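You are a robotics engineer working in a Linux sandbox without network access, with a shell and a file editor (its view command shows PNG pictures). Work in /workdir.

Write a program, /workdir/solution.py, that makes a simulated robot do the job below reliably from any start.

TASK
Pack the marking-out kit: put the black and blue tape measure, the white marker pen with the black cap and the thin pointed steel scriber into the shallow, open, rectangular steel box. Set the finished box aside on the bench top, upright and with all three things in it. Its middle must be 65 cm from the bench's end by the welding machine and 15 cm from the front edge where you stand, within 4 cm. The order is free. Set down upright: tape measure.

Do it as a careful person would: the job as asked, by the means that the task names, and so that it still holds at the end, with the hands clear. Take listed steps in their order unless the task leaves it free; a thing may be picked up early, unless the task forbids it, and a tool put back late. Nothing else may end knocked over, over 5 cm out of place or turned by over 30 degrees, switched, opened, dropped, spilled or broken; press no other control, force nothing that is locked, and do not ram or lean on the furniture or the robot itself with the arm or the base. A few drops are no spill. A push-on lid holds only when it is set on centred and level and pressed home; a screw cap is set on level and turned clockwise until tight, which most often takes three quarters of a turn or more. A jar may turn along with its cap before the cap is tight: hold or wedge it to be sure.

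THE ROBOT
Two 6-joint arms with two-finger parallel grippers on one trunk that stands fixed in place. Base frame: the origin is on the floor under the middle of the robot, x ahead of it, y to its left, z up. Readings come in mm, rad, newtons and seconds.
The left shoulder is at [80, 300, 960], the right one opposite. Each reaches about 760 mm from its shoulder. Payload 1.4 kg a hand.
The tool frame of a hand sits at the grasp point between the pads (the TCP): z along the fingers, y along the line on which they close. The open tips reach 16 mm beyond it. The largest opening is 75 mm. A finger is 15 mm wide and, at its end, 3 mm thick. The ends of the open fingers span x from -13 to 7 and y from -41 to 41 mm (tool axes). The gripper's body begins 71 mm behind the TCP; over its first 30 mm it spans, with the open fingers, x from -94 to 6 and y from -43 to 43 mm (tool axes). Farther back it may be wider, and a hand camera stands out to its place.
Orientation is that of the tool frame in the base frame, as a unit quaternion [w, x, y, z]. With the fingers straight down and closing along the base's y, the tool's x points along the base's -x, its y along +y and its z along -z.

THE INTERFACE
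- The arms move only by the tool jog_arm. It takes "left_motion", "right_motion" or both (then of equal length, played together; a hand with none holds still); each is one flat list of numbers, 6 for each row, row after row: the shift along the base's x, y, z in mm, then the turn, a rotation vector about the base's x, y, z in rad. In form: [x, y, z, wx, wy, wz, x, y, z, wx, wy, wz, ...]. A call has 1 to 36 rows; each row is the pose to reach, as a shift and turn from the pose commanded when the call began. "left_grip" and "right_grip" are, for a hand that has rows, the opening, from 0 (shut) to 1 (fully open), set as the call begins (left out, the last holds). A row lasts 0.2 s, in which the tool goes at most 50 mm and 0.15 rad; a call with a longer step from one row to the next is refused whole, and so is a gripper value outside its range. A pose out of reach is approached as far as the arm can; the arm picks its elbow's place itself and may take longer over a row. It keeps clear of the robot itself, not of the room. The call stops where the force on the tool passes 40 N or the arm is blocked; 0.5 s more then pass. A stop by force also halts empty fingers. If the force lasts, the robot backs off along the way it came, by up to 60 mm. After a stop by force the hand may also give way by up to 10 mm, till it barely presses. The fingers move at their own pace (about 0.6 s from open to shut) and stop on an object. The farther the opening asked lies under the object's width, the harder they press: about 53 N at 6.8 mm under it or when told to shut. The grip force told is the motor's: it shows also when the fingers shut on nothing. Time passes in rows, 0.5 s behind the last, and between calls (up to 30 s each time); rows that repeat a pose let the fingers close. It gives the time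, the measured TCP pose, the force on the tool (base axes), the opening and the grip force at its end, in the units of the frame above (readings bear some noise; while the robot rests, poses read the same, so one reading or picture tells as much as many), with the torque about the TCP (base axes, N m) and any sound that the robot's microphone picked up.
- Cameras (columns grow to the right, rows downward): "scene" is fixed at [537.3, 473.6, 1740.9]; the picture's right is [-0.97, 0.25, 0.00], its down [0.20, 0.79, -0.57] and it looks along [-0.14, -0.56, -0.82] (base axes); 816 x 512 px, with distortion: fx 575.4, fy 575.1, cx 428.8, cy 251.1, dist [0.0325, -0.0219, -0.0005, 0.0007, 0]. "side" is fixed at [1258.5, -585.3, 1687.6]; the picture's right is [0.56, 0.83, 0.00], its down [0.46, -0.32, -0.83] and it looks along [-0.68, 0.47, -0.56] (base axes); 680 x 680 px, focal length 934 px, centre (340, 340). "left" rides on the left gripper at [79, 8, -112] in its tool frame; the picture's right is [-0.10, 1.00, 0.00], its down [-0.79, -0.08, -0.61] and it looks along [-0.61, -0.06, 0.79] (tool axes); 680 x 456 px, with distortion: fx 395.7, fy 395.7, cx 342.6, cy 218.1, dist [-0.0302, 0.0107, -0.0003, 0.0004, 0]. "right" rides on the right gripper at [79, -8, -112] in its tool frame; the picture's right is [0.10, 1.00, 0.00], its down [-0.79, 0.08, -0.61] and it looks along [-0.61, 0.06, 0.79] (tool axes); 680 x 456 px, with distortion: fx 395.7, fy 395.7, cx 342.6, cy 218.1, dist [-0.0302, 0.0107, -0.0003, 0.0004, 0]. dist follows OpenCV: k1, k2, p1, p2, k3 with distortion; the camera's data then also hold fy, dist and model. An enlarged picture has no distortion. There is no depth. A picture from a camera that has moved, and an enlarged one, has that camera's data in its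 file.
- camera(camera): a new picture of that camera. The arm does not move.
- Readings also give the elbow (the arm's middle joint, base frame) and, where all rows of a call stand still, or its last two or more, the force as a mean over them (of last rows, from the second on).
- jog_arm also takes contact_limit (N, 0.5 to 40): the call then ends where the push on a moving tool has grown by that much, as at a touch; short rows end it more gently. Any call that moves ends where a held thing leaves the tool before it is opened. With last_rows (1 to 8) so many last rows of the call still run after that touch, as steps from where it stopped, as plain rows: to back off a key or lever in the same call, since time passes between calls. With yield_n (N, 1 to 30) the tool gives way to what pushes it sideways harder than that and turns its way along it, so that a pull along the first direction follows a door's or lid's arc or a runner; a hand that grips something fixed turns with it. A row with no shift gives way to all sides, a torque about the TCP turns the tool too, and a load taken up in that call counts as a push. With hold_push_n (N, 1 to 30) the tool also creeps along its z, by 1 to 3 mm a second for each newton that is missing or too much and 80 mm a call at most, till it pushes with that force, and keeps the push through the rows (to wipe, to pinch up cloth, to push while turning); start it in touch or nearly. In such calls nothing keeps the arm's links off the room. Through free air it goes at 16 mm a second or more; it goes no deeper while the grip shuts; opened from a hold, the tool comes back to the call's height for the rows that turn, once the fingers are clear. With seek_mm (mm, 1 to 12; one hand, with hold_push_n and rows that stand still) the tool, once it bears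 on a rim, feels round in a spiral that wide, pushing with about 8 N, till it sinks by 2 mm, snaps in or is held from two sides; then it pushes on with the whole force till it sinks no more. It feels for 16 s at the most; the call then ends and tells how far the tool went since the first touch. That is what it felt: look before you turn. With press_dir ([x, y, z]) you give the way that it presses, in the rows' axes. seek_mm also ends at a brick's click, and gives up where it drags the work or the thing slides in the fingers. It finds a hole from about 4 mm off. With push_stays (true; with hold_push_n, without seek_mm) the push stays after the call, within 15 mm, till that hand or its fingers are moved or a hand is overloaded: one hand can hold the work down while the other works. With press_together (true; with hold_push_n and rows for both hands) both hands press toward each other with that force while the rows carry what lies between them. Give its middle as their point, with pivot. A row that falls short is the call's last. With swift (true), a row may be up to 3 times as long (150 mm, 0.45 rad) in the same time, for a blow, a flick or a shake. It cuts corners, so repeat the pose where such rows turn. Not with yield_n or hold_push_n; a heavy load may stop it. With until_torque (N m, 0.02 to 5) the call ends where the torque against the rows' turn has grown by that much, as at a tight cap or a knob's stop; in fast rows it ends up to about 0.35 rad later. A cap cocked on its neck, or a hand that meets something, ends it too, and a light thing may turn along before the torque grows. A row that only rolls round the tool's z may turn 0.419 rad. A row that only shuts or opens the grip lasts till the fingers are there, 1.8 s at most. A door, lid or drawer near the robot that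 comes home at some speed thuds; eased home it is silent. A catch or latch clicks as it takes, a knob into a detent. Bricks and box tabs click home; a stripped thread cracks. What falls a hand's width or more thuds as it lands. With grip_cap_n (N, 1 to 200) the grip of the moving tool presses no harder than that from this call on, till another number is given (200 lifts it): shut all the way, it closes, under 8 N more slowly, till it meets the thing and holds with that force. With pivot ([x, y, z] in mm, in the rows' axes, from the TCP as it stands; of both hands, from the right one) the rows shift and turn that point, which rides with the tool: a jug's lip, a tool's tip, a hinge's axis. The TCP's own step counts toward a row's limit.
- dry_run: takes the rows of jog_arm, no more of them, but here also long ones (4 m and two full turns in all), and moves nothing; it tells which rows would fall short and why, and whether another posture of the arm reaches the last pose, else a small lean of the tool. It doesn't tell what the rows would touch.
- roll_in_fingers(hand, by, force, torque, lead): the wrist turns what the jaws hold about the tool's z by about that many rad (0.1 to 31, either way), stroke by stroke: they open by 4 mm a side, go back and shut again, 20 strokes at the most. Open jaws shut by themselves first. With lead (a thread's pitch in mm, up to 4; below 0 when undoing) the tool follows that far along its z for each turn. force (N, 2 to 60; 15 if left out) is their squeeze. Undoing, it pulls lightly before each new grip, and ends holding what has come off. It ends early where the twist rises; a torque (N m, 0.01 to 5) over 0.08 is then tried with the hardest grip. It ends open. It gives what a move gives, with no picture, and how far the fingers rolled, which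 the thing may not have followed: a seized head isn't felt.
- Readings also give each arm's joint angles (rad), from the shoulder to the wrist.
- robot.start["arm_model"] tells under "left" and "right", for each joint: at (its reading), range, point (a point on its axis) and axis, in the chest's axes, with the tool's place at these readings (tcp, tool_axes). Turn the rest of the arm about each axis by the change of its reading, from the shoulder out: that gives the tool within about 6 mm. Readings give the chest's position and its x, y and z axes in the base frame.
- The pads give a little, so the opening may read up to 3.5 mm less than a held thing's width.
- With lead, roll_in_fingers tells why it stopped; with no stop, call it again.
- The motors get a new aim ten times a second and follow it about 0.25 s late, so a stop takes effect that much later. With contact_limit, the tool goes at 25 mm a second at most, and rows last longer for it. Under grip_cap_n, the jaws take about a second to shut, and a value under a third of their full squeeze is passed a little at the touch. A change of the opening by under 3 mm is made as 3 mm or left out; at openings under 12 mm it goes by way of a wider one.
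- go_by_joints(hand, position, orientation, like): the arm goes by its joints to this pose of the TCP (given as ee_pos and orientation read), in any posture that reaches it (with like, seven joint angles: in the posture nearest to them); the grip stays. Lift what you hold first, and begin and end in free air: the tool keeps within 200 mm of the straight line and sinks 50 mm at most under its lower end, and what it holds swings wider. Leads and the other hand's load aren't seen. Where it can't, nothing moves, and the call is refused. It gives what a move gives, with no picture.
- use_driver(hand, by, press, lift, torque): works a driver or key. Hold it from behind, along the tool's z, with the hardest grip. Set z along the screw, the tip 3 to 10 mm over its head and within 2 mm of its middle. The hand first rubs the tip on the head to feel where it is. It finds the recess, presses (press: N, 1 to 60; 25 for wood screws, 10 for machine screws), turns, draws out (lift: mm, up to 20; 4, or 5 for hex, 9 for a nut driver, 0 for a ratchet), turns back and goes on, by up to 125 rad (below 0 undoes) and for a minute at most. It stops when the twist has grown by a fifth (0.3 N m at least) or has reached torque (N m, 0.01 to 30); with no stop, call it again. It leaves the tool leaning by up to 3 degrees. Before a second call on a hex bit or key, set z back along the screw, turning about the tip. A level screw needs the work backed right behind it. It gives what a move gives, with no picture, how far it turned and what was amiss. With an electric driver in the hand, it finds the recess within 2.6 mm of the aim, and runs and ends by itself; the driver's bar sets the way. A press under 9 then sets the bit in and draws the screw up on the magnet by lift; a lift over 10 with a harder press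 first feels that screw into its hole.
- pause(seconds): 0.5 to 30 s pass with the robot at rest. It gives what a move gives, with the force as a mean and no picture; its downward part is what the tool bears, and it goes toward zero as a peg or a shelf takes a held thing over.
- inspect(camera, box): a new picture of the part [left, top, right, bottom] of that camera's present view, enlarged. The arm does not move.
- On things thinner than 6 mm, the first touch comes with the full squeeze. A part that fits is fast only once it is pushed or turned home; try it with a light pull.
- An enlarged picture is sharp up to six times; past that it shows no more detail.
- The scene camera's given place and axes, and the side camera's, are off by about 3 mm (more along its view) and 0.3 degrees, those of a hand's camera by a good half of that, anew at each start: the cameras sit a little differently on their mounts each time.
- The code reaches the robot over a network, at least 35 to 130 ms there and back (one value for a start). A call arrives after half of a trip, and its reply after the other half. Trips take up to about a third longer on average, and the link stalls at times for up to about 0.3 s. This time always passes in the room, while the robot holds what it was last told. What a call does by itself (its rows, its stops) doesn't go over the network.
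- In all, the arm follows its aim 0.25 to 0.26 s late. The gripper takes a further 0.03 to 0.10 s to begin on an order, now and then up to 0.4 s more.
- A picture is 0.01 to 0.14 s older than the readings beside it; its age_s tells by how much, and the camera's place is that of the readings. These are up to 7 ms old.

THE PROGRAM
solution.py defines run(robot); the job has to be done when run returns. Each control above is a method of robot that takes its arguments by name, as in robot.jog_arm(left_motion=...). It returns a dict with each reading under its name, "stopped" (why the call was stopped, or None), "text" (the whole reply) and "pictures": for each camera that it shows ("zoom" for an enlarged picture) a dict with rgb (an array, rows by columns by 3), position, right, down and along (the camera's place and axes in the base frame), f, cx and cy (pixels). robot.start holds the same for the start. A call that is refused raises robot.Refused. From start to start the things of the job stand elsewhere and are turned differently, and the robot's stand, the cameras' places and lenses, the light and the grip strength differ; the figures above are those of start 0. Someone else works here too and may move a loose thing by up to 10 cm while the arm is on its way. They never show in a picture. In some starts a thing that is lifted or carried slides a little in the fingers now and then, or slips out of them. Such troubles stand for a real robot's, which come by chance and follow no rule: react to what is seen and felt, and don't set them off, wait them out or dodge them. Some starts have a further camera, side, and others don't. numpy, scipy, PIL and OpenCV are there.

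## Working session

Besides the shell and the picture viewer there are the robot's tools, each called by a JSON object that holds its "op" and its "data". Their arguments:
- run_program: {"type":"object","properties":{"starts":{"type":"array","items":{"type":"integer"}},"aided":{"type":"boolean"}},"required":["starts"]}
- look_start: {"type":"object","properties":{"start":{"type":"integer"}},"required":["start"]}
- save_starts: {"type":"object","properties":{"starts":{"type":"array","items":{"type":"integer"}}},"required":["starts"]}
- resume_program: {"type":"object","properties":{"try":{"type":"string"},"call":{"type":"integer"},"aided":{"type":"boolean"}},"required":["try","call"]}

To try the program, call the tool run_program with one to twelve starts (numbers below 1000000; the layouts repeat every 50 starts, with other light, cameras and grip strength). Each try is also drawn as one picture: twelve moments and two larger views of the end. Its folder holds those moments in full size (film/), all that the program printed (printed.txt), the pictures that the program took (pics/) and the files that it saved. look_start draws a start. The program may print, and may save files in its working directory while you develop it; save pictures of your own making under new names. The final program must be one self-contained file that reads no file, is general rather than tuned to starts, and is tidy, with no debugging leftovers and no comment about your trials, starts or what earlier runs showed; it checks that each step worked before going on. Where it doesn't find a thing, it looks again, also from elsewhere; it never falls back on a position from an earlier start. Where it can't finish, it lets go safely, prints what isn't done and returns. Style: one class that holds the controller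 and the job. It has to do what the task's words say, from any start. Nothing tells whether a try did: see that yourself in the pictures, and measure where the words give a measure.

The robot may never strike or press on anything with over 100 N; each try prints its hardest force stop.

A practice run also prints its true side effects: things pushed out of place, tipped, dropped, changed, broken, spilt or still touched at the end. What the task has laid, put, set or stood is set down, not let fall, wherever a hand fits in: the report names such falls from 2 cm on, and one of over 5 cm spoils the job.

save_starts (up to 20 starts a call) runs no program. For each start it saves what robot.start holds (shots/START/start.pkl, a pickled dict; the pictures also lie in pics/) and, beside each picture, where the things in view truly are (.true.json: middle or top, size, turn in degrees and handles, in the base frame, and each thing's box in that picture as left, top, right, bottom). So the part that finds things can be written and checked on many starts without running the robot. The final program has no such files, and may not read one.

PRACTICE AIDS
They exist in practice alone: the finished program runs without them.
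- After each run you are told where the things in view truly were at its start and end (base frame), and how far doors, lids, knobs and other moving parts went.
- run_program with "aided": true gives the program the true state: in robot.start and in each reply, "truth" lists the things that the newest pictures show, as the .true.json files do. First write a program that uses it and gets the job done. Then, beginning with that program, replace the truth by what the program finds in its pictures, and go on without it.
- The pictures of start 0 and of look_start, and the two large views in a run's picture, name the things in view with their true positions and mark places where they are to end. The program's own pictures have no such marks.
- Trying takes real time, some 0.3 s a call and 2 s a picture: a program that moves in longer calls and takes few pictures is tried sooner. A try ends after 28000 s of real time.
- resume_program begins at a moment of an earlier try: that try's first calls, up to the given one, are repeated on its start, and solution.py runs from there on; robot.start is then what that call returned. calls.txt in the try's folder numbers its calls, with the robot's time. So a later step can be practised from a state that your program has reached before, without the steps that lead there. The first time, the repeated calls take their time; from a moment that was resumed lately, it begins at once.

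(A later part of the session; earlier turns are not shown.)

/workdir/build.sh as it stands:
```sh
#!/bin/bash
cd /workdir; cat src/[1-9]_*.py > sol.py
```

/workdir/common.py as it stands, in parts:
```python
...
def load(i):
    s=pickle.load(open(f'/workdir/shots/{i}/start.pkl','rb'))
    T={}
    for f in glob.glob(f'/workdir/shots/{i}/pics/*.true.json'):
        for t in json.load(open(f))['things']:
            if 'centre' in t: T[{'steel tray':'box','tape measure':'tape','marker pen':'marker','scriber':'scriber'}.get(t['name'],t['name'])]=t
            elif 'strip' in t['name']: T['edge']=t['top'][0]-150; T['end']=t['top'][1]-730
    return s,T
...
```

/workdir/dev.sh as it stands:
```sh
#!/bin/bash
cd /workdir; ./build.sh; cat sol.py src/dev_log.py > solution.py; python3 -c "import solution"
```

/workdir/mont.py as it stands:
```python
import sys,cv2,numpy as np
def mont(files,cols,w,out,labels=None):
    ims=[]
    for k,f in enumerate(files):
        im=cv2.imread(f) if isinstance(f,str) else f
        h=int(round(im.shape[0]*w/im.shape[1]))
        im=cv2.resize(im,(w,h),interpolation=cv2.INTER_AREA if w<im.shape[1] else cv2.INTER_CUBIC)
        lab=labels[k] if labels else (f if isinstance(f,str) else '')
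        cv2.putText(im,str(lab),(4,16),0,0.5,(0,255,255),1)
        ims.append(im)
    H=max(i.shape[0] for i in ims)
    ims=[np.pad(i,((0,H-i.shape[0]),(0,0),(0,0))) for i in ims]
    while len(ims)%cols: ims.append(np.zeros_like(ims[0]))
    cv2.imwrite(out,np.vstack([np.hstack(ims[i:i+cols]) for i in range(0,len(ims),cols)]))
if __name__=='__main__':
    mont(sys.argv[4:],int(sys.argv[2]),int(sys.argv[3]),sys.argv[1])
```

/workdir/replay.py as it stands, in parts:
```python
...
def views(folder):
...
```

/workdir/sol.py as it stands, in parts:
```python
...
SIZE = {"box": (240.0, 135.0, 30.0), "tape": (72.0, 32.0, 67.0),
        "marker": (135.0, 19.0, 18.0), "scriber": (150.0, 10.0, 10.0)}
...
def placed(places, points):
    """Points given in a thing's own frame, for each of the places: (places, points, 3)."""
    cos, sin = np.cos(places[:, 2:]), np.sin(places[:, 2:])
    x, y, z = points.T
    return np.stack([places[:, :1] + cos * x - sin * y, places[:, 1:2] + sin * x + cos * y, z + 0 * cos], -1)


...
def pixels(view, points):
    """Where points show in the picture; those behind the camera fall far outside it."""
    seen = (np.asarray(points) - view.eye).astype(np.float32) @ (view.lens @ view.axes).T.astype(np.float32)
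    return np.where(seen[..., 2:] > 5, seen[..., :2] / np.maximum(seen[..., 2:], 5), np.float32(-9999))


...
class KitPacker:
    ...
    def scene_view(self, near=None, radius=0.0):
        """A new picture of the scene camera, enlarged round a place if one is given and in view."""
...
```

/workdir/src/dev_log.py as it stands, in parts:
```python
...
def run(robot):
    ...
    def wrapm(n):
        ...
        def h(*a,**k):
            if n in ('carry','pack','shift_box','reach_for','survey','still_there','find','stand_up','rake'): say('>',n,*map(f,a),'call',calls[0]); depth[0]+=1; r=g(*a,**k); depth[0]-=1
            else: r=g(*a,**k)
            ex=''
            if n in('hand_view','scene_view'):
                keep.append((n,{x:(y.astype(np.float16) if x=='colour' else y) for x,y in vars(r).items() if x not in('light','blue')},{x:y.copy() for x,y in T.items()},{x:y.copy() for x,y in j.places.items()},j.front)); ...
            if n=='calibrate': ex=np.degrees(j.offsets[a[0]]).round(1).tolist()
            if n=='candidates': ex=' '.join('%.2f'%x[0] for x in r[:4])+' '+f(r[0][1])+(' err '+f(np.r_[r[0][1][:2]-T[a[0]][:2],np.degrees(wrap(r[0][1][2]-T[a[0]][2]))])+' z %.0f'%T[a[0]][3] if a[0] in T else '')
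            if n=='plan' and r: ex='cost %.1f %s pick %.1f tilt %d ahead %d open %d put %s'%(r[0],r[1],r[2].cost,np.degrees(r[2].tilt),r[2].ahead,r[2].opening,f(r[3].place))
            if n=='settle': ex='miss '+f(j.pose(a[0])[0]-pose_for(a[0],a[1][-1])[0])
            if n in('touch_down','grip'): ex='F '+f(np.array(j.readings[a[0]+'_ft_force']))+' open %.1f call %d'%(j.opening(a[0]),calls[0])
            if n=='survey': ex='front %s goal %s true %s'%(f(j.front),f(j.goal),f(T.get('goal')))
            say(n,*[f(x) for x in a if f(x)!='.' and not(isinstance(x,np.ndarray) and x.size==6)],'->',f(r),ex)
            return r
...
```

View /workdir/runs/010_start0/film.png

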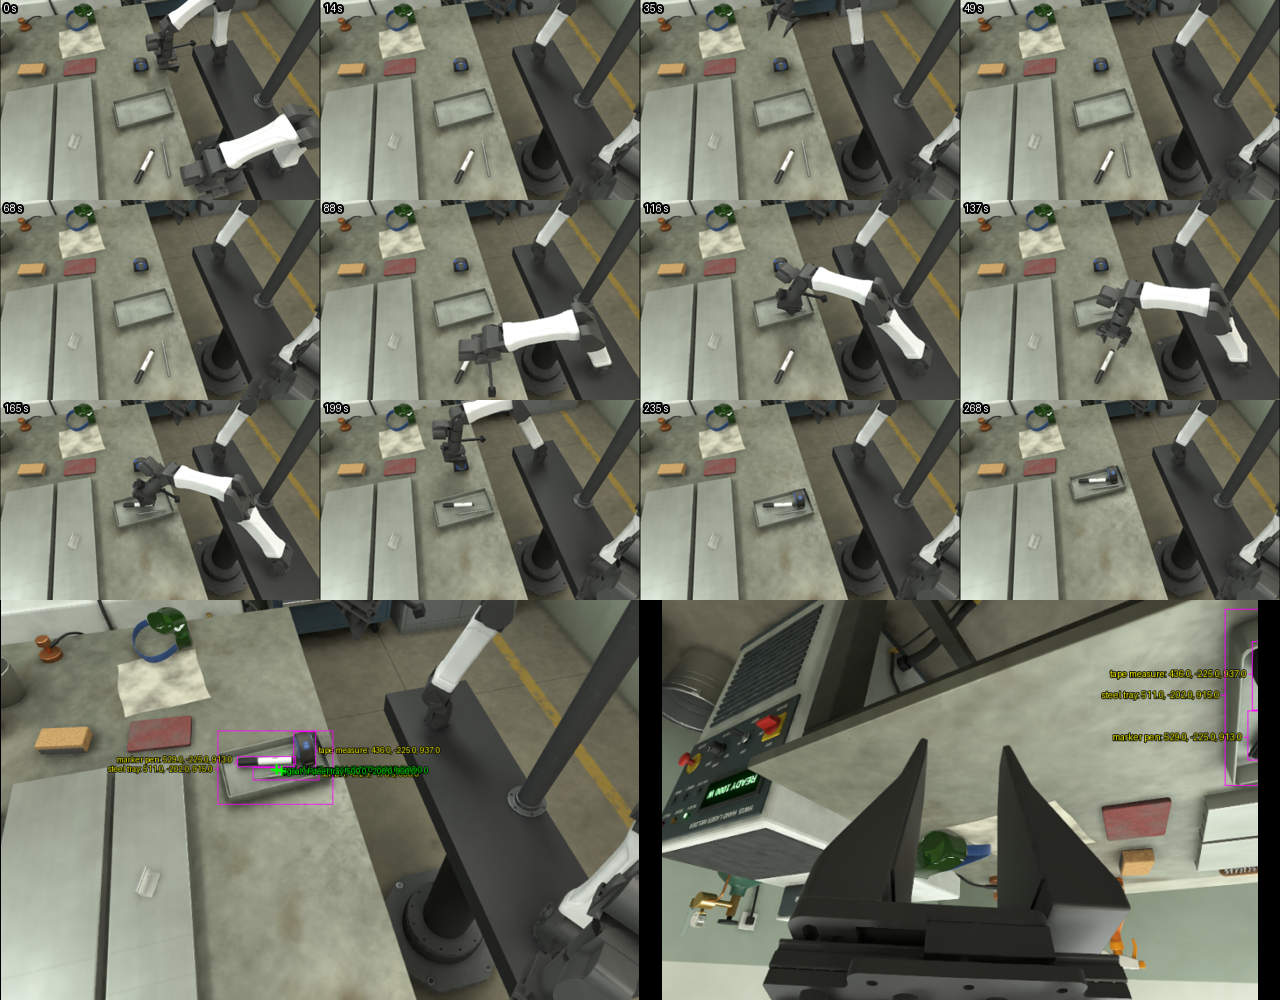

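```bash
cd /workdir && cut -c1-170 runs/010_start0/log.txt; ls runs/010_start0; du -sh runs/010_start0
```

```text
 > survey call 0
   scene_view -> . view 0 call 3
   scene_view (531.00,-660) 210 -> . view 1 call 4
   scene_view (531.00,440) 210 -> . view 2 call 5
   scene_view (531.00,-330) 210 -> . view 3 call 6
   scene_view (531.00,50) 210 -> . view 4 call 7
   calibrate left -> True [-0.4, 1.4, -0.9, 0.6, 1.2, -1.7]
   hand_view left -> . view 5 call 9
   calibrate left -> True [-0.2, 1.3, -1.6, 1.3, 1.8, -1.1]
   hand_view left -> . view 6 call 11
   calibrate right -> True [-0.0, 0.2, -0.5, 0.4, -2.9, 1.3]
   hand_view right -> . view 7 call 14
   calibrate right -> True [-0.2, 0.3, -0.8, 0.6, -2.1, 0.9]
   hand_view right -> . view 8 call 16
   calibrate right -> True [-0.4, 1.2, -1.7, 0.4, -1.9, 0.9]
   hand_view right -> . view 9 call 18
   calibrate right -> True [-0.4, 1.3, -2.0, 0.5, -1.7, 0.7]
   hand_view right -> . view 10 call 20
 survey -> True front 361.00 goal [511.0, -212.0] true [510.0, -200.0]
 > find box call 20
   scene_view [513.2, -61.6, 0.1] 230.00 -> . view 11 call 22
   candidates box [513.2, -61.6, 0.1] 130 -> . 0.82 0.81 0.79 0.78 [512.8, -64.7, 0.1] err [2.81, -4.66, -0.39] z 915
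 find box -> True 
 > find tape call 22
   scene_view -> . view 12 call 23
   candidates tape (511.00,0) 620 -> . 0.84 0.84 0.66 0.53 [478.4, -300.9, 3.1] err [0.4, -2.9, -177.8] z 933
   scene_view [478.4, -300.9, 3.1] 76.00 -> . view 13 call 24
   candidates tape [478.4, -300.9, 3.1] 40 -> . 0.82 0.82 0.52 0.51 [478.9, -301.4, 3.2] err [0.9, -3.4, -176.8] z 933
 find tape -> True 
 > find marker call 24
   scene_view -> . view 14 call 25
   candidates marker (511.00,0) 620 -> . 0.92 0.57 0.44 0.43 [554.2, 185.7, 0.9] err [2.2, -1.34, 0.25] z 909
   scene_view [554.2, 185.7, 0.9] 107.50 -> . view 15 call 26
   candidates marker [554.2, 185.7, 0.9] 40 -> . 0.91 0.85 0.37 0.28 [554.2, 185.7, 0.9] err [2.2, -1.34, -0.43] z 909
 find marker -> True 
 > find scriber call 26
   scene_view -> . view 16 call 27
   candidates scriber (511.00,0) 620 -> . 0.85 0.74 0.58 0.55 [471.2, 172.7, 4.7] err [3.23, 0.66, 0.11] z 905
   scene_view [471.2, 172.7, 4.7] 115.00 -> . view 17 call 28
   candidates scriber [471.2, 172.7, 4.7] 40 -> . 0.84 0.78 0.21 0.21 [472.0, 174.2, 4.7] err [4.0, 2.23, 0.11] z 905
 find scriber -> True 
 > pack scriber call 28
   > find scriber call 28
     scene_view [472.0, 174.2, 4.7] 185.00 -> . view 18 call 29
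     candidates scriber [472.0, 174.2, 4.7] 130 -> . 0.84 0.84 0.76 0.20 [470.2, 167.9, 4.6] err [2.16, -4.11, -0.92] z 905
   find scriber -> True 
   > find box call 29
     scene_view [512.8, -64.7, 0.1] 230.00 -> . view 19 call 30
     candidates box [512.8, -64.7, 0.1] 130 -> . 0.82 0.82 0.80 0.80 [512.8, -64.7, 0.1] err [2.81, -4.66, -0.39] z 915
   find box -> True 
   plan scriber 903.00 -> . cost 0.6 left pick 0.5 tilt 28 ahead -10 open 42 put [495.9, -35.7, 6.2]
   > carry scriber . call 30
     > reach_for left scriber [-0.18, 0.58, 1.31, 1.18, -0.49, 1.44] 42.00 call 30
       > still_there left scriber call 31
         calibrate left -> True [-0.3, 2.8, -3.7, 2.9, 1.5, -1.3]
         hand_view left -> . view 20 call 32
         refined scriber 0.82 [1.7, 14.3, -0.3]
       still_there left scriber -> [1.7, 14.3, -0.0] 
       grip left 42.00 -> True F [-4.1, 0.6, -0.4] open 42.0 call 33
       settle left -> True miss [-0.0, -0.29, 1.6]
       settle left -> True miss [-0.57, 0.69, -0.47]
     reach_for left scriber 42.00 -> [-0.18, 0.59, 1.31, 1.19, -0.49, 1.44] 
     touch_down left -> -2.68 F [-5.6, 1.1, 0.9] open 42.0 call 43
     grip left 0.00 -> True F [-1.9, 1.4, 2.2] open 7.5 call 44
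     calibrate left -> True [0.2, 3.6, -5.7, 4.1, 1.0, -0.5]
     hand_view left -> . view 21 call 47
     settle left -> True miss [0.28, 0.23, -0.58]
     settle left -> True miss [0.1, -0.39, -1.93]
     touch_down left -> 0.21 F [3.9, -2.9, 2.3] open 7.5 call 55
     grip left 21.00 -> True F [-1.5, 1.0, 0.6] open 21.3 call 56
   carry scriber -> True 
   > find scriber call 57
     calibrate right -> True [-0.1, 0.8, -2.0, 1.7, -2.7, 1.0]
     hand_view right -> . view 22 call 60
     candidates scriber [495.9, -35.7, 6.2] 70 -> . 0.73 0.70 0.65 0.32 [502.1, -40.7, 6.2] err [11.1, -4.7, -0.2] z 908
   find scriber -> True 
 pack scriber -> True 
 > pack marker call 60
   > find marker call 60
     scene_view [554.2, 185.7, 0.9] 177.50 -> . view 23 call 62
     candidates marker [554.2, 185.7, 0.9] 130 -> . 0.91 0.57 0.42 0.38 [554.2, 185.7, 0.9] err [2.2, -1.34, 0.25] z 909
   find marker -> True 
   > find box call 62
     scene_view [512.8, -64.7, 0.1] 230.00 -> . view 24 call 63
     candidates box [512.8, -64.7, 0.1] 130 -> . 0.83 0.83 0.80 0.80 [512.7, -65.0, 3.2] err [2.7, -5.0, 179.7] z 915
   find box -> True 
   plan marker 903.00 -> . cost 2.4 left pick 0.9 tilt 41 ahead -10 open 52 put [529.0, -84.0, 6.1]
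   > carry marker . call 63
     > reach_for left marker [-0.41, 0.79, 1.02, 1.11, 0.69, -1.24] 52.00 call 63
       > still_there left marker call 64
         calibrate left -> True [0.4, 3.6, -5.9, 4.3, 0.2, -0.6]
         hand_view left -> . view 25 call 65
         refined marker 0.54 [-4.6, -7.8, -0.7]
         scene_view [554.2, 185.7, 0.9] 97.50 -> . view 26 call 66
         refined marker 0.88 [0.0, 0.0, 0.0]
       still_there left marker -> [0.0, 0.0, 0.0] 
       grip left 52.00 -> True F [0.5, 0.3, -0.1] open 51.6 call 67
       settle left -> True miss [0.8, -0.93, 1.34]
       settle left -> True miss [0.23, 1.52, -0.37]
     reach_for left marker 52.00 -> [-0.41, 0.79, 1.02, 1.11, 0.69, -1.24] 
     touch_down left -> -3.18 F [-2.7, 1.1, 1.5] open 51.6 call 74
     grip left 0.00 -> True F [-4.5, 1.4, 1.0] open 15.6 call 75
     calibrate left -> True [0.5, 4.1, -6.5, 4.6, 0.2, -0.6]
     hand_view left -> . view 27 call 78
     settle left -> True miss [-0.96, -0.4, -0.33]
     settle left -> True miss [0.32, -1.08, -1.26]
     touch_down left -> -1.82 F [-4.2, 4.6, 0.0] open 15.6 call 86
     grip left 30.00 -> True F [1.4, -1.3, 0.8] open 30.6 call 87
   carry marker -> True 
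   > find marker call 88
     calibrate right -> True [-0.0, 0.9, -2.3, 1.8, -2.9, 1.2]
     hand_view right -> . view 28 call 91
     candidates marker [529.0, -84.0, 6.1] 70 -> . 0.88 0.51 0.50 0.45 [531.0, -87.5, 6.1] err [3.0, -4.5, -1.41] z 913
   find marker -> True 
 pack marker -> True 
 > pack tape call 91
   > find tape call 91
     scene_view [478.9, -301.4, 3.2] 146.00 -> . view 29 call 93
     candidates tape [478.9, -301.4, 3.2] 130 -> . 0.81 0.81 0.74 0.52 [477.9, -301.4, 3.2] err [-0.1, -3.4, -174.9] z 933
   find tape -> True 
   > find box call 93
     scene_view [512.7, -65.0, 3.2] 230.00 -> . view 30 call 94
     candidates box [512.7, -65.0, 3.2] 130 -> . 0.83 0.80 0.75 0.75 [512.7, -65.0, 0.1] err [2.71, -4.99, -0.39] z 915
   find box -> True 
   plan tape 903.00 -> . cost 1.9 right pick 0.4 tilt 10 ahead 0 open 52 put [439.1, -89.7, -1.5]
   > carry tape . call 94
     > reach_for right tape [-0.0, 0.58, 1.19, 1.19, 0.01, -0.06] 52.00 call 94
       > still_there right tape call 95
         calibrate right -> True [-0.2, 0.8, -1.9, 1.7, -2.5, 1.2]
         hand_view right -> . view 31 call 96
         refined tape 0.69 [5.1, -3.0, -13.6]
       still_there right tape -> [5.07, -3.05, -0.24] 
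       grip right 52.00 -> True F [-3.9, -0.1, -2.1] open 51.9 call 97
       settle right -> True miss [-1.05, 0.58, -1.57]
       settle right -> True miss [-1.35, 0.61, -1.8]
     reach_for right tape 52.00 -> [-0.01, 0.58, 1.19, 1.19, 0.01, -0.06] 
     settle right -> True miss [-0.59, -0.8, -1.23]
     grip right 0.00 -> True F [-2.8, 0.6, 0.8] open 31.8 call 106
     calibrate right -> True [-0.1, 0.8, -1.9, 1.4, -2.4, 1.0]
     hand_view right -> . view 32 call 109
     settle right -> True miss [-0.55, -0.2, -0.75]
     settle right -> True miss [0.48, 0.01, 1.45]
     touch_down right -> 2.42 F [-0.6, 0.2, -0.5] open 31.8 call 117
     grip right 43.00 -> True F [-3.0, -2.9, -2.0] open 42.6 call 118
   carry tape -> True 
   > find tape call 119
     calibrate right -> True [0.0, 0.5, -1.6, 1.2, -2.1, 1.1]
     hand_view right -> . view 33 call 121
     candidates tape [439.1, -89.7, -1.5] 70 -> . 0.51 0.48 0.47 0.47 [436.5, -89.0, 1.6] err [1.48, -6.99, 0.48] z 937
   find tape -> True 
 pack tape -> True 
 > find box call 121
   scene_view [512.7, -65.0, 0.1] 230.00 -> . view 34 call 123
   candidates box [512.7, -65.0, 0.1] 130 -> . 0.85 0.79 0.79 0.76 [509.7, -65.2, 0.1] err [-0.28, -5.19, -0.39] z 915
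 find box -> True 
 > shift_box [511.0, -212.0] call 123
   > reach_for right box [0.37, 0.69, 1.11, 1.0, -0.1, 0.29] 32.00 call 123
     > still_there right box call 124
       calibrate right -> True [-0.1, 0.3, -1.3, 1.3, -2.2, 1.1]
       hand_view right -> . view 35 call 125
       refined box 0.87 [6.48, -1.37, 0.0]
     still_there right box -> [6.48, -1.37, 0.0] 
     grip right 32.00 -> True F [-5.0, -2.2, -3.2] open 31.8 call 126
     settle right -> True miss [0.91, 0.23, -0.56]
     settle right -> True miss [-1.06, -0.59, -6.52]
   reach_for right box 32.00 -> [0.36, 0.69, 1.11, 1.0, -0.1, 0.28] 
   settle right -> True miss [0.22, 1.64, -0.01]
   grip right 0.00 -> True F [-1.0, -0.4, 1.2] open 2.7 call 135
   settle right 6.00 -> True miss [0.96, 0.73, 0.64]
   grip right 32.00 -> True F [3.8, 1.3, 1.3] open 31.8 call 138
 shift_box [511.0, -212.0] -> True 
 > find box call 139
   scene_view [511.0, -212.0, 0.1] 230.00 -> . view 36 call 141
   candidates box [511.0, -212.0, 0.1] 130 -> . 0.87 0.87 0.81 0.80 [516.4, -208.4, 0.1] err [5.37, -6.4, 0.01] z 915
 find box -> True 
 END []
calls.txt
film
film.png
log.txt
pics
printed.txt
solution.py
views.pkl
115M	runs/010_start0
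```

```bash
cd /workdir && python3 - <<'E'
s=open('src/dev_log.py').read()
s=s.replace("(y.astype(np.float16) if x=='colour' else y)","(cv2.imencode('.png',np.clip(np.exp(y)-7.5,0,255).astype(np.uint8))[1] if x=='colour' else cv2.imencode('.png',y)[1] if x=='hidden' else y)")
open('src/dev_log.py','w').write(s)
E
rm runs/010_start0/views.pkl; ./dev.sh
```

```text
(no output)
```

{"op": "run_program", "data": {"starts": [1,3,5,7,17,25], "aided": true}}

```text
start 1: the program ran to its end; ended at 260 s after 133 calls; force stops 0; side effects: none; picture: runs/011_start1/film.png
truly, at the start (base frame, mm): tape measure middle [523.0, -256.0, 933.0], turned 49.0 degrees; steel tray top [462.0, -35.0, 903.0], turned -89.0 degrees; scriber middle [424.0, 203.0, 905.0], turned 119.0 degrees; steel tray middle [462.0, -35.0, 915.0], turned -89.0 degrees; marker pen middle [623.0, 1.0, 909.0], turned -134.0 degrees; front strip on the welding bench top [500.0, -120.0, 900.0], turned -90.0 degrees
truly, at the end (base frame, mm): tape measure middle [518.0, -279.0, 937.0], turned 17.0 degrees; steel tray top [510.0, -205.0, 903.0], turned -89.0 degrees; scriber middle [518.0, -179.0, 908.0], turned 112.0 degrees; steel tray middle [510.0, -205.0, 915.0], turned -89.0 degrees; marker pen middle [482.0, -195.0, 913.0], turned -72.0 degrees; front strip on the welding bench top [500.0, -120.0, 900.0], turned -90.0 degrees
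undone [] off 3

start 3: the program ran to its end; ended at 435 s after 237 calls; force stops 0; side effects: tape measure tipped; tape measure was dropped, not set down; tape measure was let fall 5 cm into its place; picture: runs/011_start3/film.png
truly, at the start (base frame, mm): tape measure middle [593.0, -185.0, 933.0], turned -145.0 degrees; steel tray top [445.0, -64.0, 903.0], turned 90.0 degrees; scriber middle [493.0, 182.0, 905.0], turned -146.0 degrees; steel tray middle [445.0, -64.0, 915.0], turned 90.0 degrees; marker pen middle [616.0, 114.0, 909.0], turned -97.0 degrees; front strip on the welding bench top [500.0, -120.0, 900.0], turned -90.0 degrees
truly, at the end (base frame, mm): tape measure middle [577.0, -104.0, 916.0], turned -157.0 degrees; steel tray top [444.0, -64.0, 903.0], turned 89.0 degrees; scriber middle [456.0, -30.0, 908.0], turned 112.0 degrees; steel tray middle [444.0, -64.0, 915.0], turned 89.0 degrees; marker pen middle [423.0, -50.0, 912.0], turned -92.0 degrees; front strip on the welding bench top [500.0, -120.0, 900.0], turned -90.0 degrees
undone ["the tape isn't in the box", "the box isn't at its place"] off 158

start 5: the program ran to its end; ended at 278 s after 139 calls; force stops 0; side effects: none; picture: runs/011_start5/film.png
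truly, at the start (base frame, mm): tape measure middle [513.0, -248.0, 933.0], turned 131.0 degrees; steel tray top [620.0, 47.0, 903.0], turned 60.0 degrees; scriber middle [494.0, 330.0, 905.0], turned -116.0 degrees; steel tray middle [620.0, 47.0, 915.0], turned 60.0 degrees; marker pen middle [660.0, 322.0, 909.0], turned -106.0 degrees; front strip on the welding bench top [600.0, -20.0, 900.0], turned -90.0 degrees
truly, at the end (base frame, mm): tape measure middle [592.0, -145.0, 937.0], turned -151.0 degrees; steel tray top [603.0, -91.0, 903.0], turned 61.0 degrees; scriber middle [607.0, -71.0, 908.0], turned -154.0 degrees; steel tray middle [603.0, -91.0, 915.0], turned 61.0 degrees; marker pen middle [591.0, -113.0, 914.0], turned -153.0 degrees; front strip on the welding bench top [600.0, -20.0, 900.0], turned -90.0 degrees
undone [] off 12

start 7: the program ran to its end; ended at 270 s after 138 calls; force stops 0; side effects: none; picture: runs/011_start7/film.png
truly, at the start (base frame, mm): tape measure middle [551.0, -149.0, 933.0], turned -56.0 degrees; steel tray top [551.0, -6.0, 903.0], turned 180.0 degrees; scriber middle [520.0, 363.0, 905.0], turned 8.0 degrees; steel tray middle [551.0, -6.0, 915.0], turned 180.0 degrees; marker pen middle [720.0, 187.0, 909.0], turned -161.0 degrees; front strip on the welding bench top [600.0, -20.0, 900.0], turned -90.0 degrees
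truly, at the end (base frame, mm): tape measure middle [530.0, 27.0, 933.0], turned 17.0 degrees; steel tray top [555.0, 121.0, 903.0], turned 174.0 degrees; scriber middle [555.0, 141.0, 908.0], turned 2.0 degrees; steel tray middle [555.0, 121.0, 915.0], turned 174.0 degrees; marker pen middle [579.0, 90.0, 914.0], turned -180.0 degrees; front strip on the welding bench top [600.0, -20.0, 900.0], turned -90.0 degrees
undone ["the box isn't at its place"] off 215

start 17: the program ran to its end; ended at 281 s after 144 calls; force stops 0; side effects: none; picture: runs/011_start17/film.png
truly, at the start (base frame, mm): tape measure middle [656.0, -191.0, 933.0], turned 40.0 degrees; steel tray top [528.0, -10.0, 903.0], turned 82.0 degrees; scriber middle [542.0, 271.0, 905.0], turned -116.0 degrees; steel tray middle [528.0, -10.0, 915.0], turned 82.0 degrees; marker pen middle [654.0, 111.0, 909.0], turned -96.0 degrees; front strip on the welding bench top [600.0, -120.0, 900.0], turned -90.0 degrees
truly, at the end (base frame, mm): tape measure middle [601.0, -273.0, 937.0], turned -7.0 degrees; steel tray top [612.0, -201.0, 903.0], turned 82.0 degrees; scriber middle [634.0, -176.0, 908.0], turned 103.0 degrees; steel tray middle [612.0, -201.0, 915.0], turned 82.0 degrees; marker pen middle [594.0, -175.0, 913.0], turned -91.0 degrees; front strip on the welding bench top [600.0, -120.0, 900.0], turned -90.0 degrees
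undone [] off 6

start 25: the program ran to its end; ended at 346 s after 181 calls; force stops 0; side effects: none; picture: runs/011_start25/film.png
truly, at the start (base frame, mm): tape measure middle [599.0, -239.0, 933.0], turned -81.0 degrees; steel tray top [571.0, 11.0, 903.0], turned 100.0 degrees; scriber middle [620.0, 321.0, 905.0], turned -121.0 degrees; steel tray middle [571.0, 11.0, 915.0], turned 100.0 degrees; marker pen middle [743.0, 47.0, 909.0], turned -22.0 degrees; front strip on the welding bench top [650.0, -70.0, 900.0], turned -90.0 degrees
truly, at the end (base frame, mm): tape measure middle [651.0, -203.0, 937.0], turned 87.0 degrees; steel tray top [665.0, -137.0, 903.0], turned 103.0 degrees; scriber middle [679.0, -109.0, 908.0], turned 124.0 degrees; steel tray middle [665.0, -137.0, 915.0], turned 103.0 degrees; marker pen middle [694.0, -172.0, 913.0], turned -54.0 degrees; front strip on the welding bench top [650.0, -70.0, 900.0], turned -90.0 degrees
undone [] off 9
```

```bash
cd /workdir; cat > lg.sh <<'E'
#!/bin/bash
# compact log: lg.sh folder from-pattern
grep -v -E '^\s*(> find|find .* True|> still|still_there|> reach|reach_for .*\[|settle .* True|calibrate .* True)' runs/$1/log.txt | sed -E 's/^ +//; s/-> \. //; s/scene_view.*view ([0-9]+) call ([0-9]+)/S\1@\2/; s/hand_view (l|r).*view ([0-9]+) call ([0-9]+)/H\1\2@\3/; s/candidates ([a-z ]+) [\[(][^])]*[])] /c \1 r/' | sed -n "/$2/,\$p" | tr '\n' '|' | sed -E 's/\|(> )/\n\1/g; s/\|(plan|STOP|SOUND|END)/\n\1/g' | cut -c1-${3:-900}; echo
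E
chmod +x lg.sh; ./lg.sh 011_start3 'pack tape' 1500; echo; ./lg.sh 011_start7 'pack tape' 1500
```

```text
> pack tape call 128|S36@130|c tape r130 0.80 0.75 0.50 0.50 [591.1, -184.1, 0.7] err [-1.9, 0.9, -175.1] z 933|S37@131|c box r130 0.81 0.77 0.73 0.70 [445.4, -67.1, 1.6] err [0.39, -3.08, 0.24] z 915
plan tape 903.00 cost 1.6 right pick 0.8 tilt 28 ahead 0 open 52 put [445.7, -142.1, 6.8]
> carry tape . call 131|Hr38@133|refined tape 0.66 [-1.5, -4.3, -11.7]|grip right 52.00 -> True F [-3.1, -1.0, -1.3] open 52.0 call 134|grip right 0.00 -> True F [-8.1, -2.1, -0.4] open 32.2 call 139
STOP 141 stopped in row 5 (right hand): the held thing left the tool; the commanded pose is now the measured one|grip right 43.00 -> True F [-0.2, 0.2, -0.3] open 42.8 call 142|carry tape -> False |S39@145|c tape r130 0.66 0.55 0.54 0.52 [529.6, -160.2, 2.6] err [-21.4, -19.2, -67.9] z 916|S40@146|c box r130 0.81 0.75 0.73 0.70 [443.6, -67.1, 1.6] err [-0.41, -3.07, 0.84] z 915
plan tape 903.00 cost 2.0 right pick 1.5 tilt 20 ahead 0 open 75 put [443.4, -142.1, 3.4]
> carry tape . call 146|Hr41@148|refined tape 0.46 [-1.9, -9.4, 23.4]|S42@149|refined tape 0.62 [0.42, -0.26, 0.0]|grip right 75.00 -> True F [-2.5, -1.4, -2.4] open 74.8 call 150|grip right 0.00 -> True F [-1.3, -0.8, 1.3] open 0.0 call 157|grip right 75.00 -> True F [-4.7, -3.0, -0.8] open 75.0 call 158|carry tape -> False |S43@161|c tape r130 0.90 0.58 0.57 0.57 [545.5, -135.5, 2.6] err [-21.5, -20.5, -56.0] z 916|S44@162|c box r130 0.81 0.77 0.73 0.71 [443.1, -62.9, 1.6] err [-0.89, 1.14, 0.44] z 915
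plan tape 903.00 cost 2.4 right pick 0.6 tilt 28 ahead 0 open 52 put [442.4, -137.9, 3.4]
> carry tape . call 162|Hr45@164|refined tape 0.57 [-8.9, 3.5, 9.7]|grip right 52.00 -> True F [-4.2, -3.2, -1.8] open 52.0 call 165|grip right 0.00 -> True F [-1.4, 0.1, 1.1] open 0.0 call 173|grip right 52.00 -> True F [-6.5, -3.9, -3.4] open 51.5 call 174|carry tape -> False |S46@177|c tape r130 0.90 0.58 0.57 0.51 [545.4, -135.5, 2.6] err [-21.6, -20.5, -56.0] z 916|S47@178|c box r130 0.81 0.77 0.73 0.70 [443.2, -67.4, 1.6] err [-0.8, -3.39, 0.44] z 915
plan tape 903.00 cost 1.1 right pick 0.6 tilt 28 ahead 0 open 52 put [442.5, -142.4, 3.4]
> carry tape . call 178|Hr48@180|refined tape 0.52 [-6.47, -4.11, 5.84]|grip right 52.00 -> True F [-2.5, -1.8, -0.6] open 51.5 call 181|grip right 0.00 -> True F [-6.0, -3.3, -2.4] open 0.0 call 189|grip right 52.00 -> True F [-4.9, -2.2, -2.0] open 51.8 call 190|carry tape -> False |S49@193|c tape r130 0.91 0.65 0.57 0.53 [547.1, -133.0, 2.6] err [-20.9, -20.0, -55.9] z 916|S50@194|c box r130 0.81 0.81 0.77 0.73 [443.3, -63.2, 1.6] err [-0.68, 0.81, 0.44] z 915
plan tape 903.00 cost 2.3 right pick 0.6 tilt 28 ahead 0 open 52 put [442.6, -138.2, 3.4]
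> carry tape . call 194|Hr51@196|refined tape 0.48 [-8.4, -2.1, 8.8]|grip right 52.00 -> True F [-3.1, -2.8, -0.6] open 51.8 call 197|grip right 0.00 -> True F [-2.5, -1.0, 0.4] open 0.0 call 202|grip right 52.00 -> True F [-3.6, -2.0, -1.6] open 52.5 call 203|carry tape -> False |S52@206|c tape r130 0.91 0.57 0.57 0.56 [546.2, -133.2, 2.6] err [-21.8, -20.2, -56.9] z 916|S53@207|c box r130 0.81 0.78 0.73 0.70 [443.2, -67.4, 1.6] err [-0.79, -3.39, 0.44] z 915
plan tape 903.00 cost 1.1 right pick 0.6 tilt 28 ahead 0 open 52 put [442.5, -142.4, 3.4]
> carry tape . call 207|Hr54@209|refined tape 0.52 [-1.75, -6.69, 5.84]|grip right 52.00 -> True F [-4.4, -3.3, -2.4] open 52.0 call 210|grip right 0.00 -> True F [-0.9, 0.4, 2.0] open 0.0 call 219|grip right 52.00 -> True F [-0.3, 0.0, 1.2] open 51.8 call 220|carry tape -> False |S55@223|c tape r130 0.83 0.58 0.58 0.54 [553.9, -123.4, 2.6] err [-22.1, -19.4, -54.9] z 916|S56@224|c box r130 0.81 0.80 0.77 0.73 [443.3, -63.2, 1.6] err [-0.67, 0.82, 0.44] z 915
plan tape 903.00 cost 2.5 right pick 0.8 tilt 35 ahead 0 open 52 put [442.6, -138.2, 3.4]
> carry tape . call 224|Hr57@226|refined tape 0.48 [-2.2, 1.0, 11.7]|grip right 52.00 -> True F [0.1, -1.0, 0.4] open 52.0 call 227|grip right 0.00 -> True F [-5.8, -2.1, -1.4] open 0.0 call 233|grip right 52.00 -> True F [-6.2, -2.8, -1.3] open 52.5 call 234|carry tape -> False |pack tape -> False |S58@237|c box r130 0.81 0.77 0.73 0.72 [443.3, -63.2, 1.6] err [-0.66, 0.84, 0.44] z 915
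> shift_box [511.0, -206.0] call 237|shift_box [511.0, -206.0] -> False 
END ["the tape isn't in the box", "the box isn't at its place"]|


> pack tape call 101|S29@103|c tape r130 0.66 0.61 0.59 0.54 [555.4, -149.7, 2.2] err [4.4, -0.7, -177.4] z 933|S30@104|c box r130 0.82 0.80 0.73 0.70 [557.9, -6.0, -0.0] err [6.9, 0.0, 179.6] z 915
plan tape 903.00 cost 3.6 right pick 1.1 tilt 35 ahead 0 open 75 put [513.0, 14.3, -2.9]
> carry tape . call 104|Hr31@106|refined tape 0.72 [-1.0, 4.9, -7.8]|grip right 75.00 -> True F [2.3, 0.7, 0.4] open 75.0 call 107|grip right 0.00 -> True F [-5.9, -2.7, -0.2] open 31.6 call 115|Hr32@118|touch_down right -> 26.67 F [-3.2, -2.7, 19.6] open 31.3 call 131|grip right 43.00 -> True F [-4.6, -3.5, 6.5] open 43.4 call 132|carry tape -> True |Hl33@136|c tape r70 0.60 0.54 0.54 0.44 [543.8, 32.1, 0.3] err [13.8, 5.1, 1.5] z 933|pack tape -> True |S34@138|c box r130 0.82 0.82 0.71 0.69 [562.1, 121.3, -0.1] err [7.1, 0.3, -179.6] z 915
> shift_box [617.0, -87.0] call 138|shift_box [617.0, -87.0] -> False 
END ["the box isn't at its place"]|
```

View /workdir/runs/011_start3/film.png

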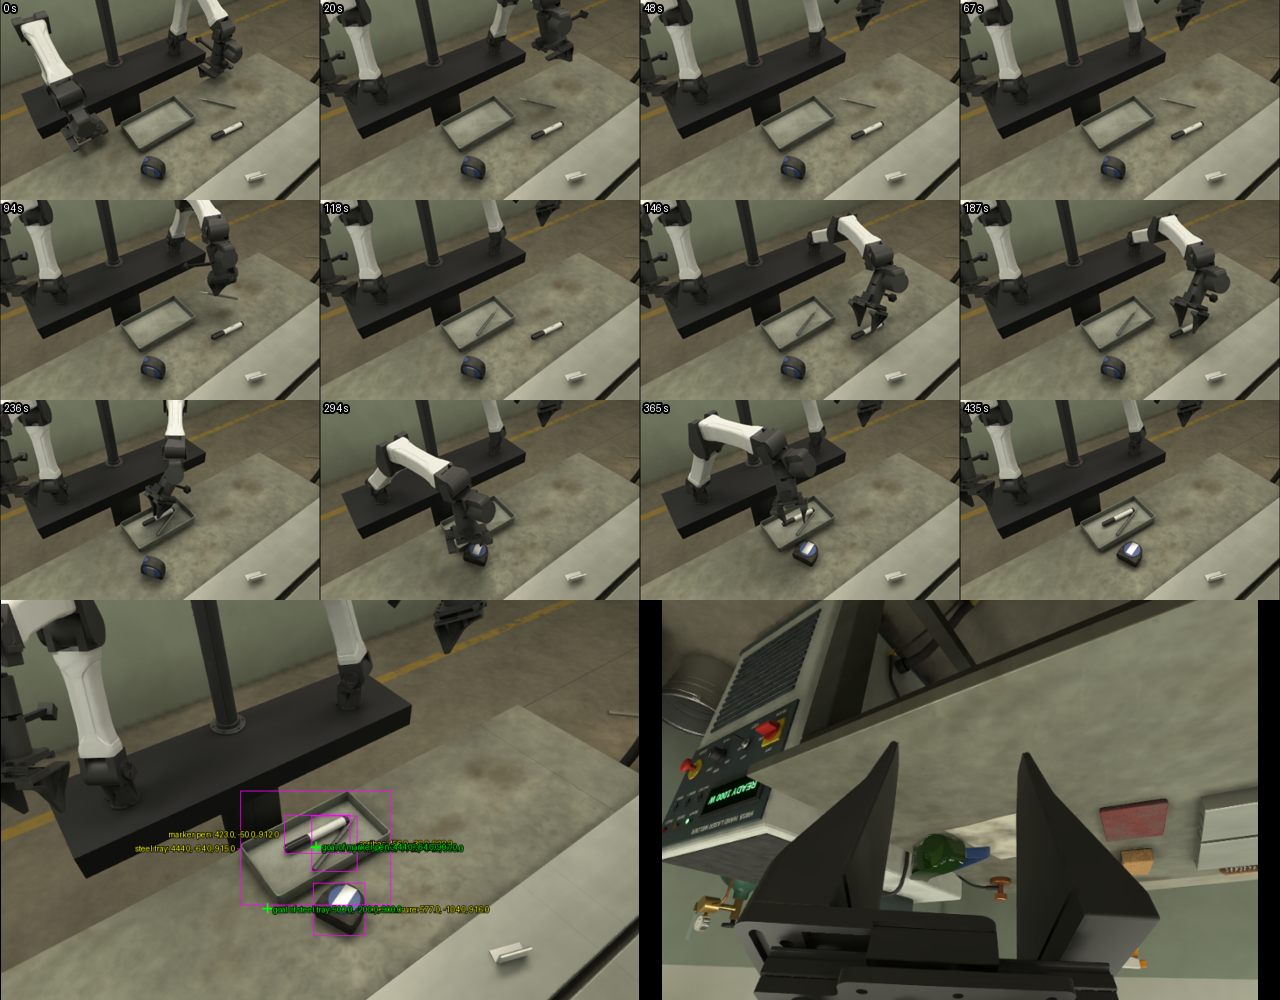

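```bash
cd /workdir && cat > vw.py <<'E'
import pickle,sys,numpy as np,cv2
from sol import *
from mont import mont
def load_views(folder):
    out=[]
    for n,d,T,P,front in pickle.load(open(f'/workdir/runs/{folder}/views.pkl','rb')):
        out.append((n,d,T,P,front))
    return out
def mk(d):
    rgb=cv2.imdecode(d['colour'],1).astype(np.float32); c=np.log(rgb+8)
    return SimpleNamespace(eye=d['eye'],axes=d['axes'],lens=d['lens'],colour=c,light=np.log(rgb.mean(2)+8),blue=c[...,2]-c[...,:2].mean(2),hidden=cv2.imdecode(d['hidden'],0))
def draw(e,what='P'):
    n,d,T,P,front=e; v=mk(d); im=cv2.imdecode(d['colour'],1)[:,:,::-1].copy()
    for name,p in (P if what=='P' else T).items():
        if name in SIZE:
            u=pixels(v,placed(p[None,:3],np.array([(-1,-1,0),(1,-1,0),(1,1,0),(-1,1,0)])*np.array(SIZE[name])/2+[0,0,930 if name=='box' else 903]))[0]
            if abs(u).max()<3000: cv2.polylines(im,[u.astype(np.int32)],True,(0,0,255) if what=='P' else (0,255,0),1)
    return im
if __name__=='__main__':
    ims=[];labs=[];C={}
    for a in sys.argv[3:]:
        f,ks=a.split(':'); V=load_views(f)
        for k in ks.split(','): ims.append(draw(V[int(k)])); labs.append(f[9:]+':'+k)
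    mont(ims,int(sys.argv[1]),int(sys.argv[2]),'v/a.png',labs)
E
python3 vw.py 3 500 011_start7:31,32,33 011_start3:38,41,45; ./lg.sh 011_start3 'pack scriber' 700 | head -8; ./lg.sh 011_start25 'pack scriber' 700; grep -E '^ *1(39|40|41) ' runs/011_start3/calls.txt | cut -c1-200; tail -3 runs/011_start3/calls.txt | cut -c1-200
```

```text
> pack scriber call 28|S18@29|c scriber r130 0.86 0.61 0.26 0.24 [495.1, 182.4, 3.7] err [2.05, 0.44, 0.52] z 905|S19@30|c box r130 0.81 0.74 0.73 0.60 [445.4, -67.2, 1.6] err [0.4, -3.18, -0.16] z 915
plan scriber 903.00 cost 0.4 left pick 0.4 tilt 20 ahead -10 open 42 put [455.5, -37.2, 2.0]
> carry scriber . call 30|Hl20@32|refined scriber 0.84 [-9.3, -3.4, -0.3]|grip left 42.00 -> True F [-1.1, 0.2, -0.3] open 42.0 call 33|touch_down left -> -1.93 F [-1.6, 0.7, -0.2] open 42.0 call 41|grip left 0.00 -> True F [-5.3, 1.1, -1.0] open 7.5 call 42|Hl21@45|touch_down left -> -4.62 F [0.1, -0.5, 2.1] open 7.5 call 53|grip left 21.00 -> True F [-2.7, 1.7, -0.2] open 21.5 call 54|carry scriber -> True |Hr22@58|c scriber r70 0.61 0.54 0.51 0.35 [456.5, -35.1, 2.0] err [-0.46, -5.12, -1.27] z 908|S23@60|c scriber r130 0.81 0.78 0.68 0.68 [460.2, -38.6, 2.0] err [3.2, -8.6, -0.9] z 908|pack scriber -> True 
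> pack marker call 60|S24@61|c marker r130 0.79 0.68 0.47 0.42 [618.0, 111.8, 4.6] err [1.95, -2.23, 0.33] z 909|S25@62|c box r130 0.81 0.74 0.72 0.68 [445.4, -67.2, 1.6] err [0.4, -3.23, -0.16] z 915
plan marker 903.00 cost 3.3 left pick 2.4 tilt 41 ahead 10 open 52 put [415.4, -52.1, 4.8]
> carry marker . call 62|calibrate left -> False [0.7, 3.0, -2.7, 3.2, 0.3, -0.5]|Hl26@64|refined marker 0.73 [-0.5, 21.4, -0.7]|S27@65|refined marker 0.79 [0.0, 0.0, 0.69]|grip left 52.00 -> True F [-6.6, 0.2, -3.1] open 51.5 call 66|touch_down left -> 6.85 F [5.0, -1.2, 2.1] open 51.5 call 73|grip left 0.00 -> True F [-1.8, -0.5, -0.6] open 0.0 call 74|grip left 52.00 -> True F [6.0, -0.8, 1.4] open 52.2 call 75|carry marker -> False |S28@78|c marker r130 0.79 0.65 0.47 0.38 [618.0, 111.8, 4.6] err [1.95, -2.23, 0.33] z 909|S29@79|c box r130 0.81 0.74 0.73 0.69 [445.4, -67.3, 1.6] err [0.4, -3.28, -0.16] z 915
plan marker 903.00 cost 3.3 left pick 2.4 tilt 41 ahead 10 open 52 put [415.4, -52.2, 4.8]
> carry marker . call 79|Hl30@81|refined marker 0.75 [-2.1, 8.3, -2.8]|grip left 52.00 -> True F [-6.0, 0.4, -2.6] open 52.0 call 82|touch_down left -> 7.11 F [-6.5, 0.5, -0.4] open 52.0 call 91|grip left 0.00 -> True F [-6.2, 0.3, -1.6] open 0.0 call 92|grip left 52.00 -> True F [-7.6, 1.7, -1.6] open 52.5 call 93|carry marker -> False |S31@96|c marker r130 0.80 0.50 0.39 0.36 [610.7, 111.1, 4.6] err [1.66, -1.91, 0.33] z 908|S32@97|c box r130 0.81 0.74 0.73 0.68 [445.4, -67.2, 1.6] err [0.4, -3.18, -0.16] z 915
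> pack scriber call 29|S18@30|c scriber r130 0.86 0.76 0.26 0.21 [617.3, 306.7, 4.2] err [-2.7, -14.3, -0.1] z 905|S19@31|c box r130 0.87 0.76 0.68 0.67 [569.9, 2.4, 1.7] err [-1.1, -8.6, -0.1] z 915
plan scriber 903.00 cost 2.2 left pick 1.1 tilt 46 ahead -10 open 42 put [574.6, 33.7, 2.1]
> carry scriber . call 31|Hl20@33|refined scriber 0.71 [-8.1, -10.1, 1.0]|grip left 42.00 -> True F [-0.5, 1.6, 0.9] open 42.1 call 34|touch_down left -> 3.54 F [-0.8, -0.9, 2.9] open 42.1 call 40|grip left 0.00 -> True F [0.6, -1.6, 3.2] open 7.6 call 41|calibrate left -> False [-0.1, -3.8, 5.4, -3.7, -2.3, -6.4]|Hl21@44|touch_down left -> 1.49 F [-5.5, 2.0, 0.0] open 7.6 call 49|grip left 21.00 -> True F [-5.6, 2.1, -0.5] open 21.2 call 50|carry scriber -> True |Hl22@53|c scriber r70 0.81 0.79 0.55 0.52 [583.0, 29.6, 2.1] err [-1.0, -7.4, 0.4] z 908|pack scriber -> True 
> pack marker call 53|S23@55|c marker r130 0.78 0.73 0.34 0.33 [742.0, 34.9, 5.8] err [-1.0, -12.1, -3.9] z 909|S24@56|c box r130 0.88 0.76 0.71 0.68 [569.3, 2.3, 1.7] err [-1.7, -8.7, -0.1] z 915
plan marker 903.00 cost 9.5 left pick 6.7 tilt 50 ahead -55 open 52 put [584.3, -25.5, 5.4]
> carry marker . call 56|calibrate left -> False [-0.2, -4.0, 5.6, -4.6, -1.9, -5.7]|Hl25@58|refined marker 0.45 [-10.1, 6.2, 4.1]|S26@59|refined marker 0.77 [0.0, 0.0, 0.0]|grip left 52.00 -> True F [-1.1, 0.3, 0.7] open 51.5 call 60|touch_down left -> 11.49 F [1.0, 0.4, 3.5] open 51.5 call 68|grip left 52.00 -> True F [1.6, 1.2, 3.5] open 51.5 call 69|carry marker -> False |S27@72|c marker r130 0.78 0.34 0.33 0.31 [742.0, 34.9, 5.8] err [-1.0, -12.1, -3.9] z 909|S28@73|c box r130 0.88 0.76 0.71 0.66 [566.3, 2.4, 1.8] err [-0.7, -8.6, 0.1] z 915
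plan marker 903.00 cost 8.2 left pick 5.7 tilt 50 ahead -55 open 52 put [581.8, -25.1, 5.3]
> carry marker . call 73|calibrate left -> False [-0.2, -4.0, 5.6, -4.6, -1.9, -5.7]|Hl29@75|refined marker 0.46 [-10.8, 7.2, 4.1]|S30@76|refined marker 0.77 [0.0, 0.0, 0.0]|grip left 52.00 -> True F [-4.1, 1.7, -0.9] open 51.5 call 77|touch_down left -> 9.29 F [2.2, -0.6, 2.9] open 51.5 call 88|grip left 52.00 -> True F [2.5, -1.2, 3.6] open 51.5 call 89|carry marker -> False |S31@92|c marker r130 0.78 0.33 0.33 0.30 [742.0, 34.9, 5.8] err [-1.0, -12.1, -3.9] z 909|S32@93|c box r130 0.87 0.77 0.70 0.67 [565.0, 2.7, 1.8] err [-1.0, -9.3, 0.5] z 915
plan marker 903.00 cost 7.7 left pick 5.4 tilt 50 ahead -55 open 52 put [580.7, -24.7, 5.3]
> carry marker . call 93|calibrate left -> False [-0.2, -4.0, 5.6, -4.6, -1.9, -5.7]|Hl33@95|refined marker 0.47 [-10.8, 7.2, 4.1]|S34@96|refined marker 0.77 [0.0, 0.0, 0.0]|grip left 52.00 -> True F [-1.4, 1.4, 0.3] open 51.5 call 97|touch_down left -> 8.50 F [-8.9, 3.5, 0.8] open 51.5 call 109|grip left 0.00 -> True F [0.2, 0.0, 2.5] open 15.5 call 110|calibrate left -> False [-0.2, -4.0, 5.6, -4.6, -1.9, -5.7]|Hl35@113|touch_down left -> 4.98 F [-4.0, 2.0, 1.2] open 15.5 call 120|grip left 30.00 -> True F [-6.0, 2.1, 0.0] open 30.6 call 121|carry marker -> True |Hr36@125|c marker r70 0.83 0.45 0.43 0.43 [593.7, -28.3, 5.3] err [-0.3, -4.27, 0.27] z 913|pack marker -> True 
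> pack tape call 125|S37@127|c tape r130 0.71 0.52 0.47 0.47 [596.4, -247.1, 1.8] err [-2.6, -8.1, -173.8] z 933|S38@128|c box r130 0.83 0.76 0.70 0.68 [567.9, 3.3, 1.8] err [1.9, -8.7, 0.5] z 915
plan tape 903.00 cost 3.9 right pick 2.6 tilt 50 ahead 0 open 75 put [550.4, -61.5, 4.7]
> carry tape . call 128|calibrate right -> False [0.2, -2.9, 4.8, -3.2, -0.4, -1.9]|Hr39@130|refined tape 0.94 [-2.1, 4.7, -8.8]|grip right 75.00 -> True F [-5.3, -2.6, -1.8] open 74.9 call 131|grip right 0.00 -> True F [-2.5, -1.1, -0.3] open 31.7 call 139|Hr40@142|touch_down right -> -0.29 F [5.5, 0.9, -0.9] open 31.7 call 152|grip right 43.00 -> True F [1.2, -0.5, -0.5] open 42.8 call 153|carry tape -> True |Hr41@156|c tape r70 0.59 0.57 0.54 0.48 [552.0, -62.6, 1.6] err [2.0, -8.6, 4.6] z 937|pack tape -> True |S42@158|c box r130 0.86 0.77 0.70 0.67 [565.1, 2.2, 1.8] err [-0.9, -9.8, 0.5] z 915
> shift_box [659.0, -145.0] call 158|Hr43@160|refined box 0.60 [-8.6, -2.9, -2.0]|S44@161|refined box 0.85 [0.0, 0.0, 0.0]|grip right 18.00 -> True F [-3.5, -4.5, -0.9] open 18.4 call 162|grip right 0.00 -> True F [-1.8, -1.4, 1.2] open 2.9 call 172|grip right 18.00 -> True F [0.0, 1.2, 0.3] open 17.6 call 178|shift_box [659.0, -145.0] -> True |S45@181|c box r130 0.84 0.77 0.74 0.68 [667.9, -144.0, 1.8] err [2.94, -6.97, 0.48] z 915
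END []|

139 267.7 s jog_arm
140 269.7 s jog_arm
141 271.2 s jog_arm
235 430.9 s jog_arm
236 434.5 s jog_arm
237 434.6 s inspect
```

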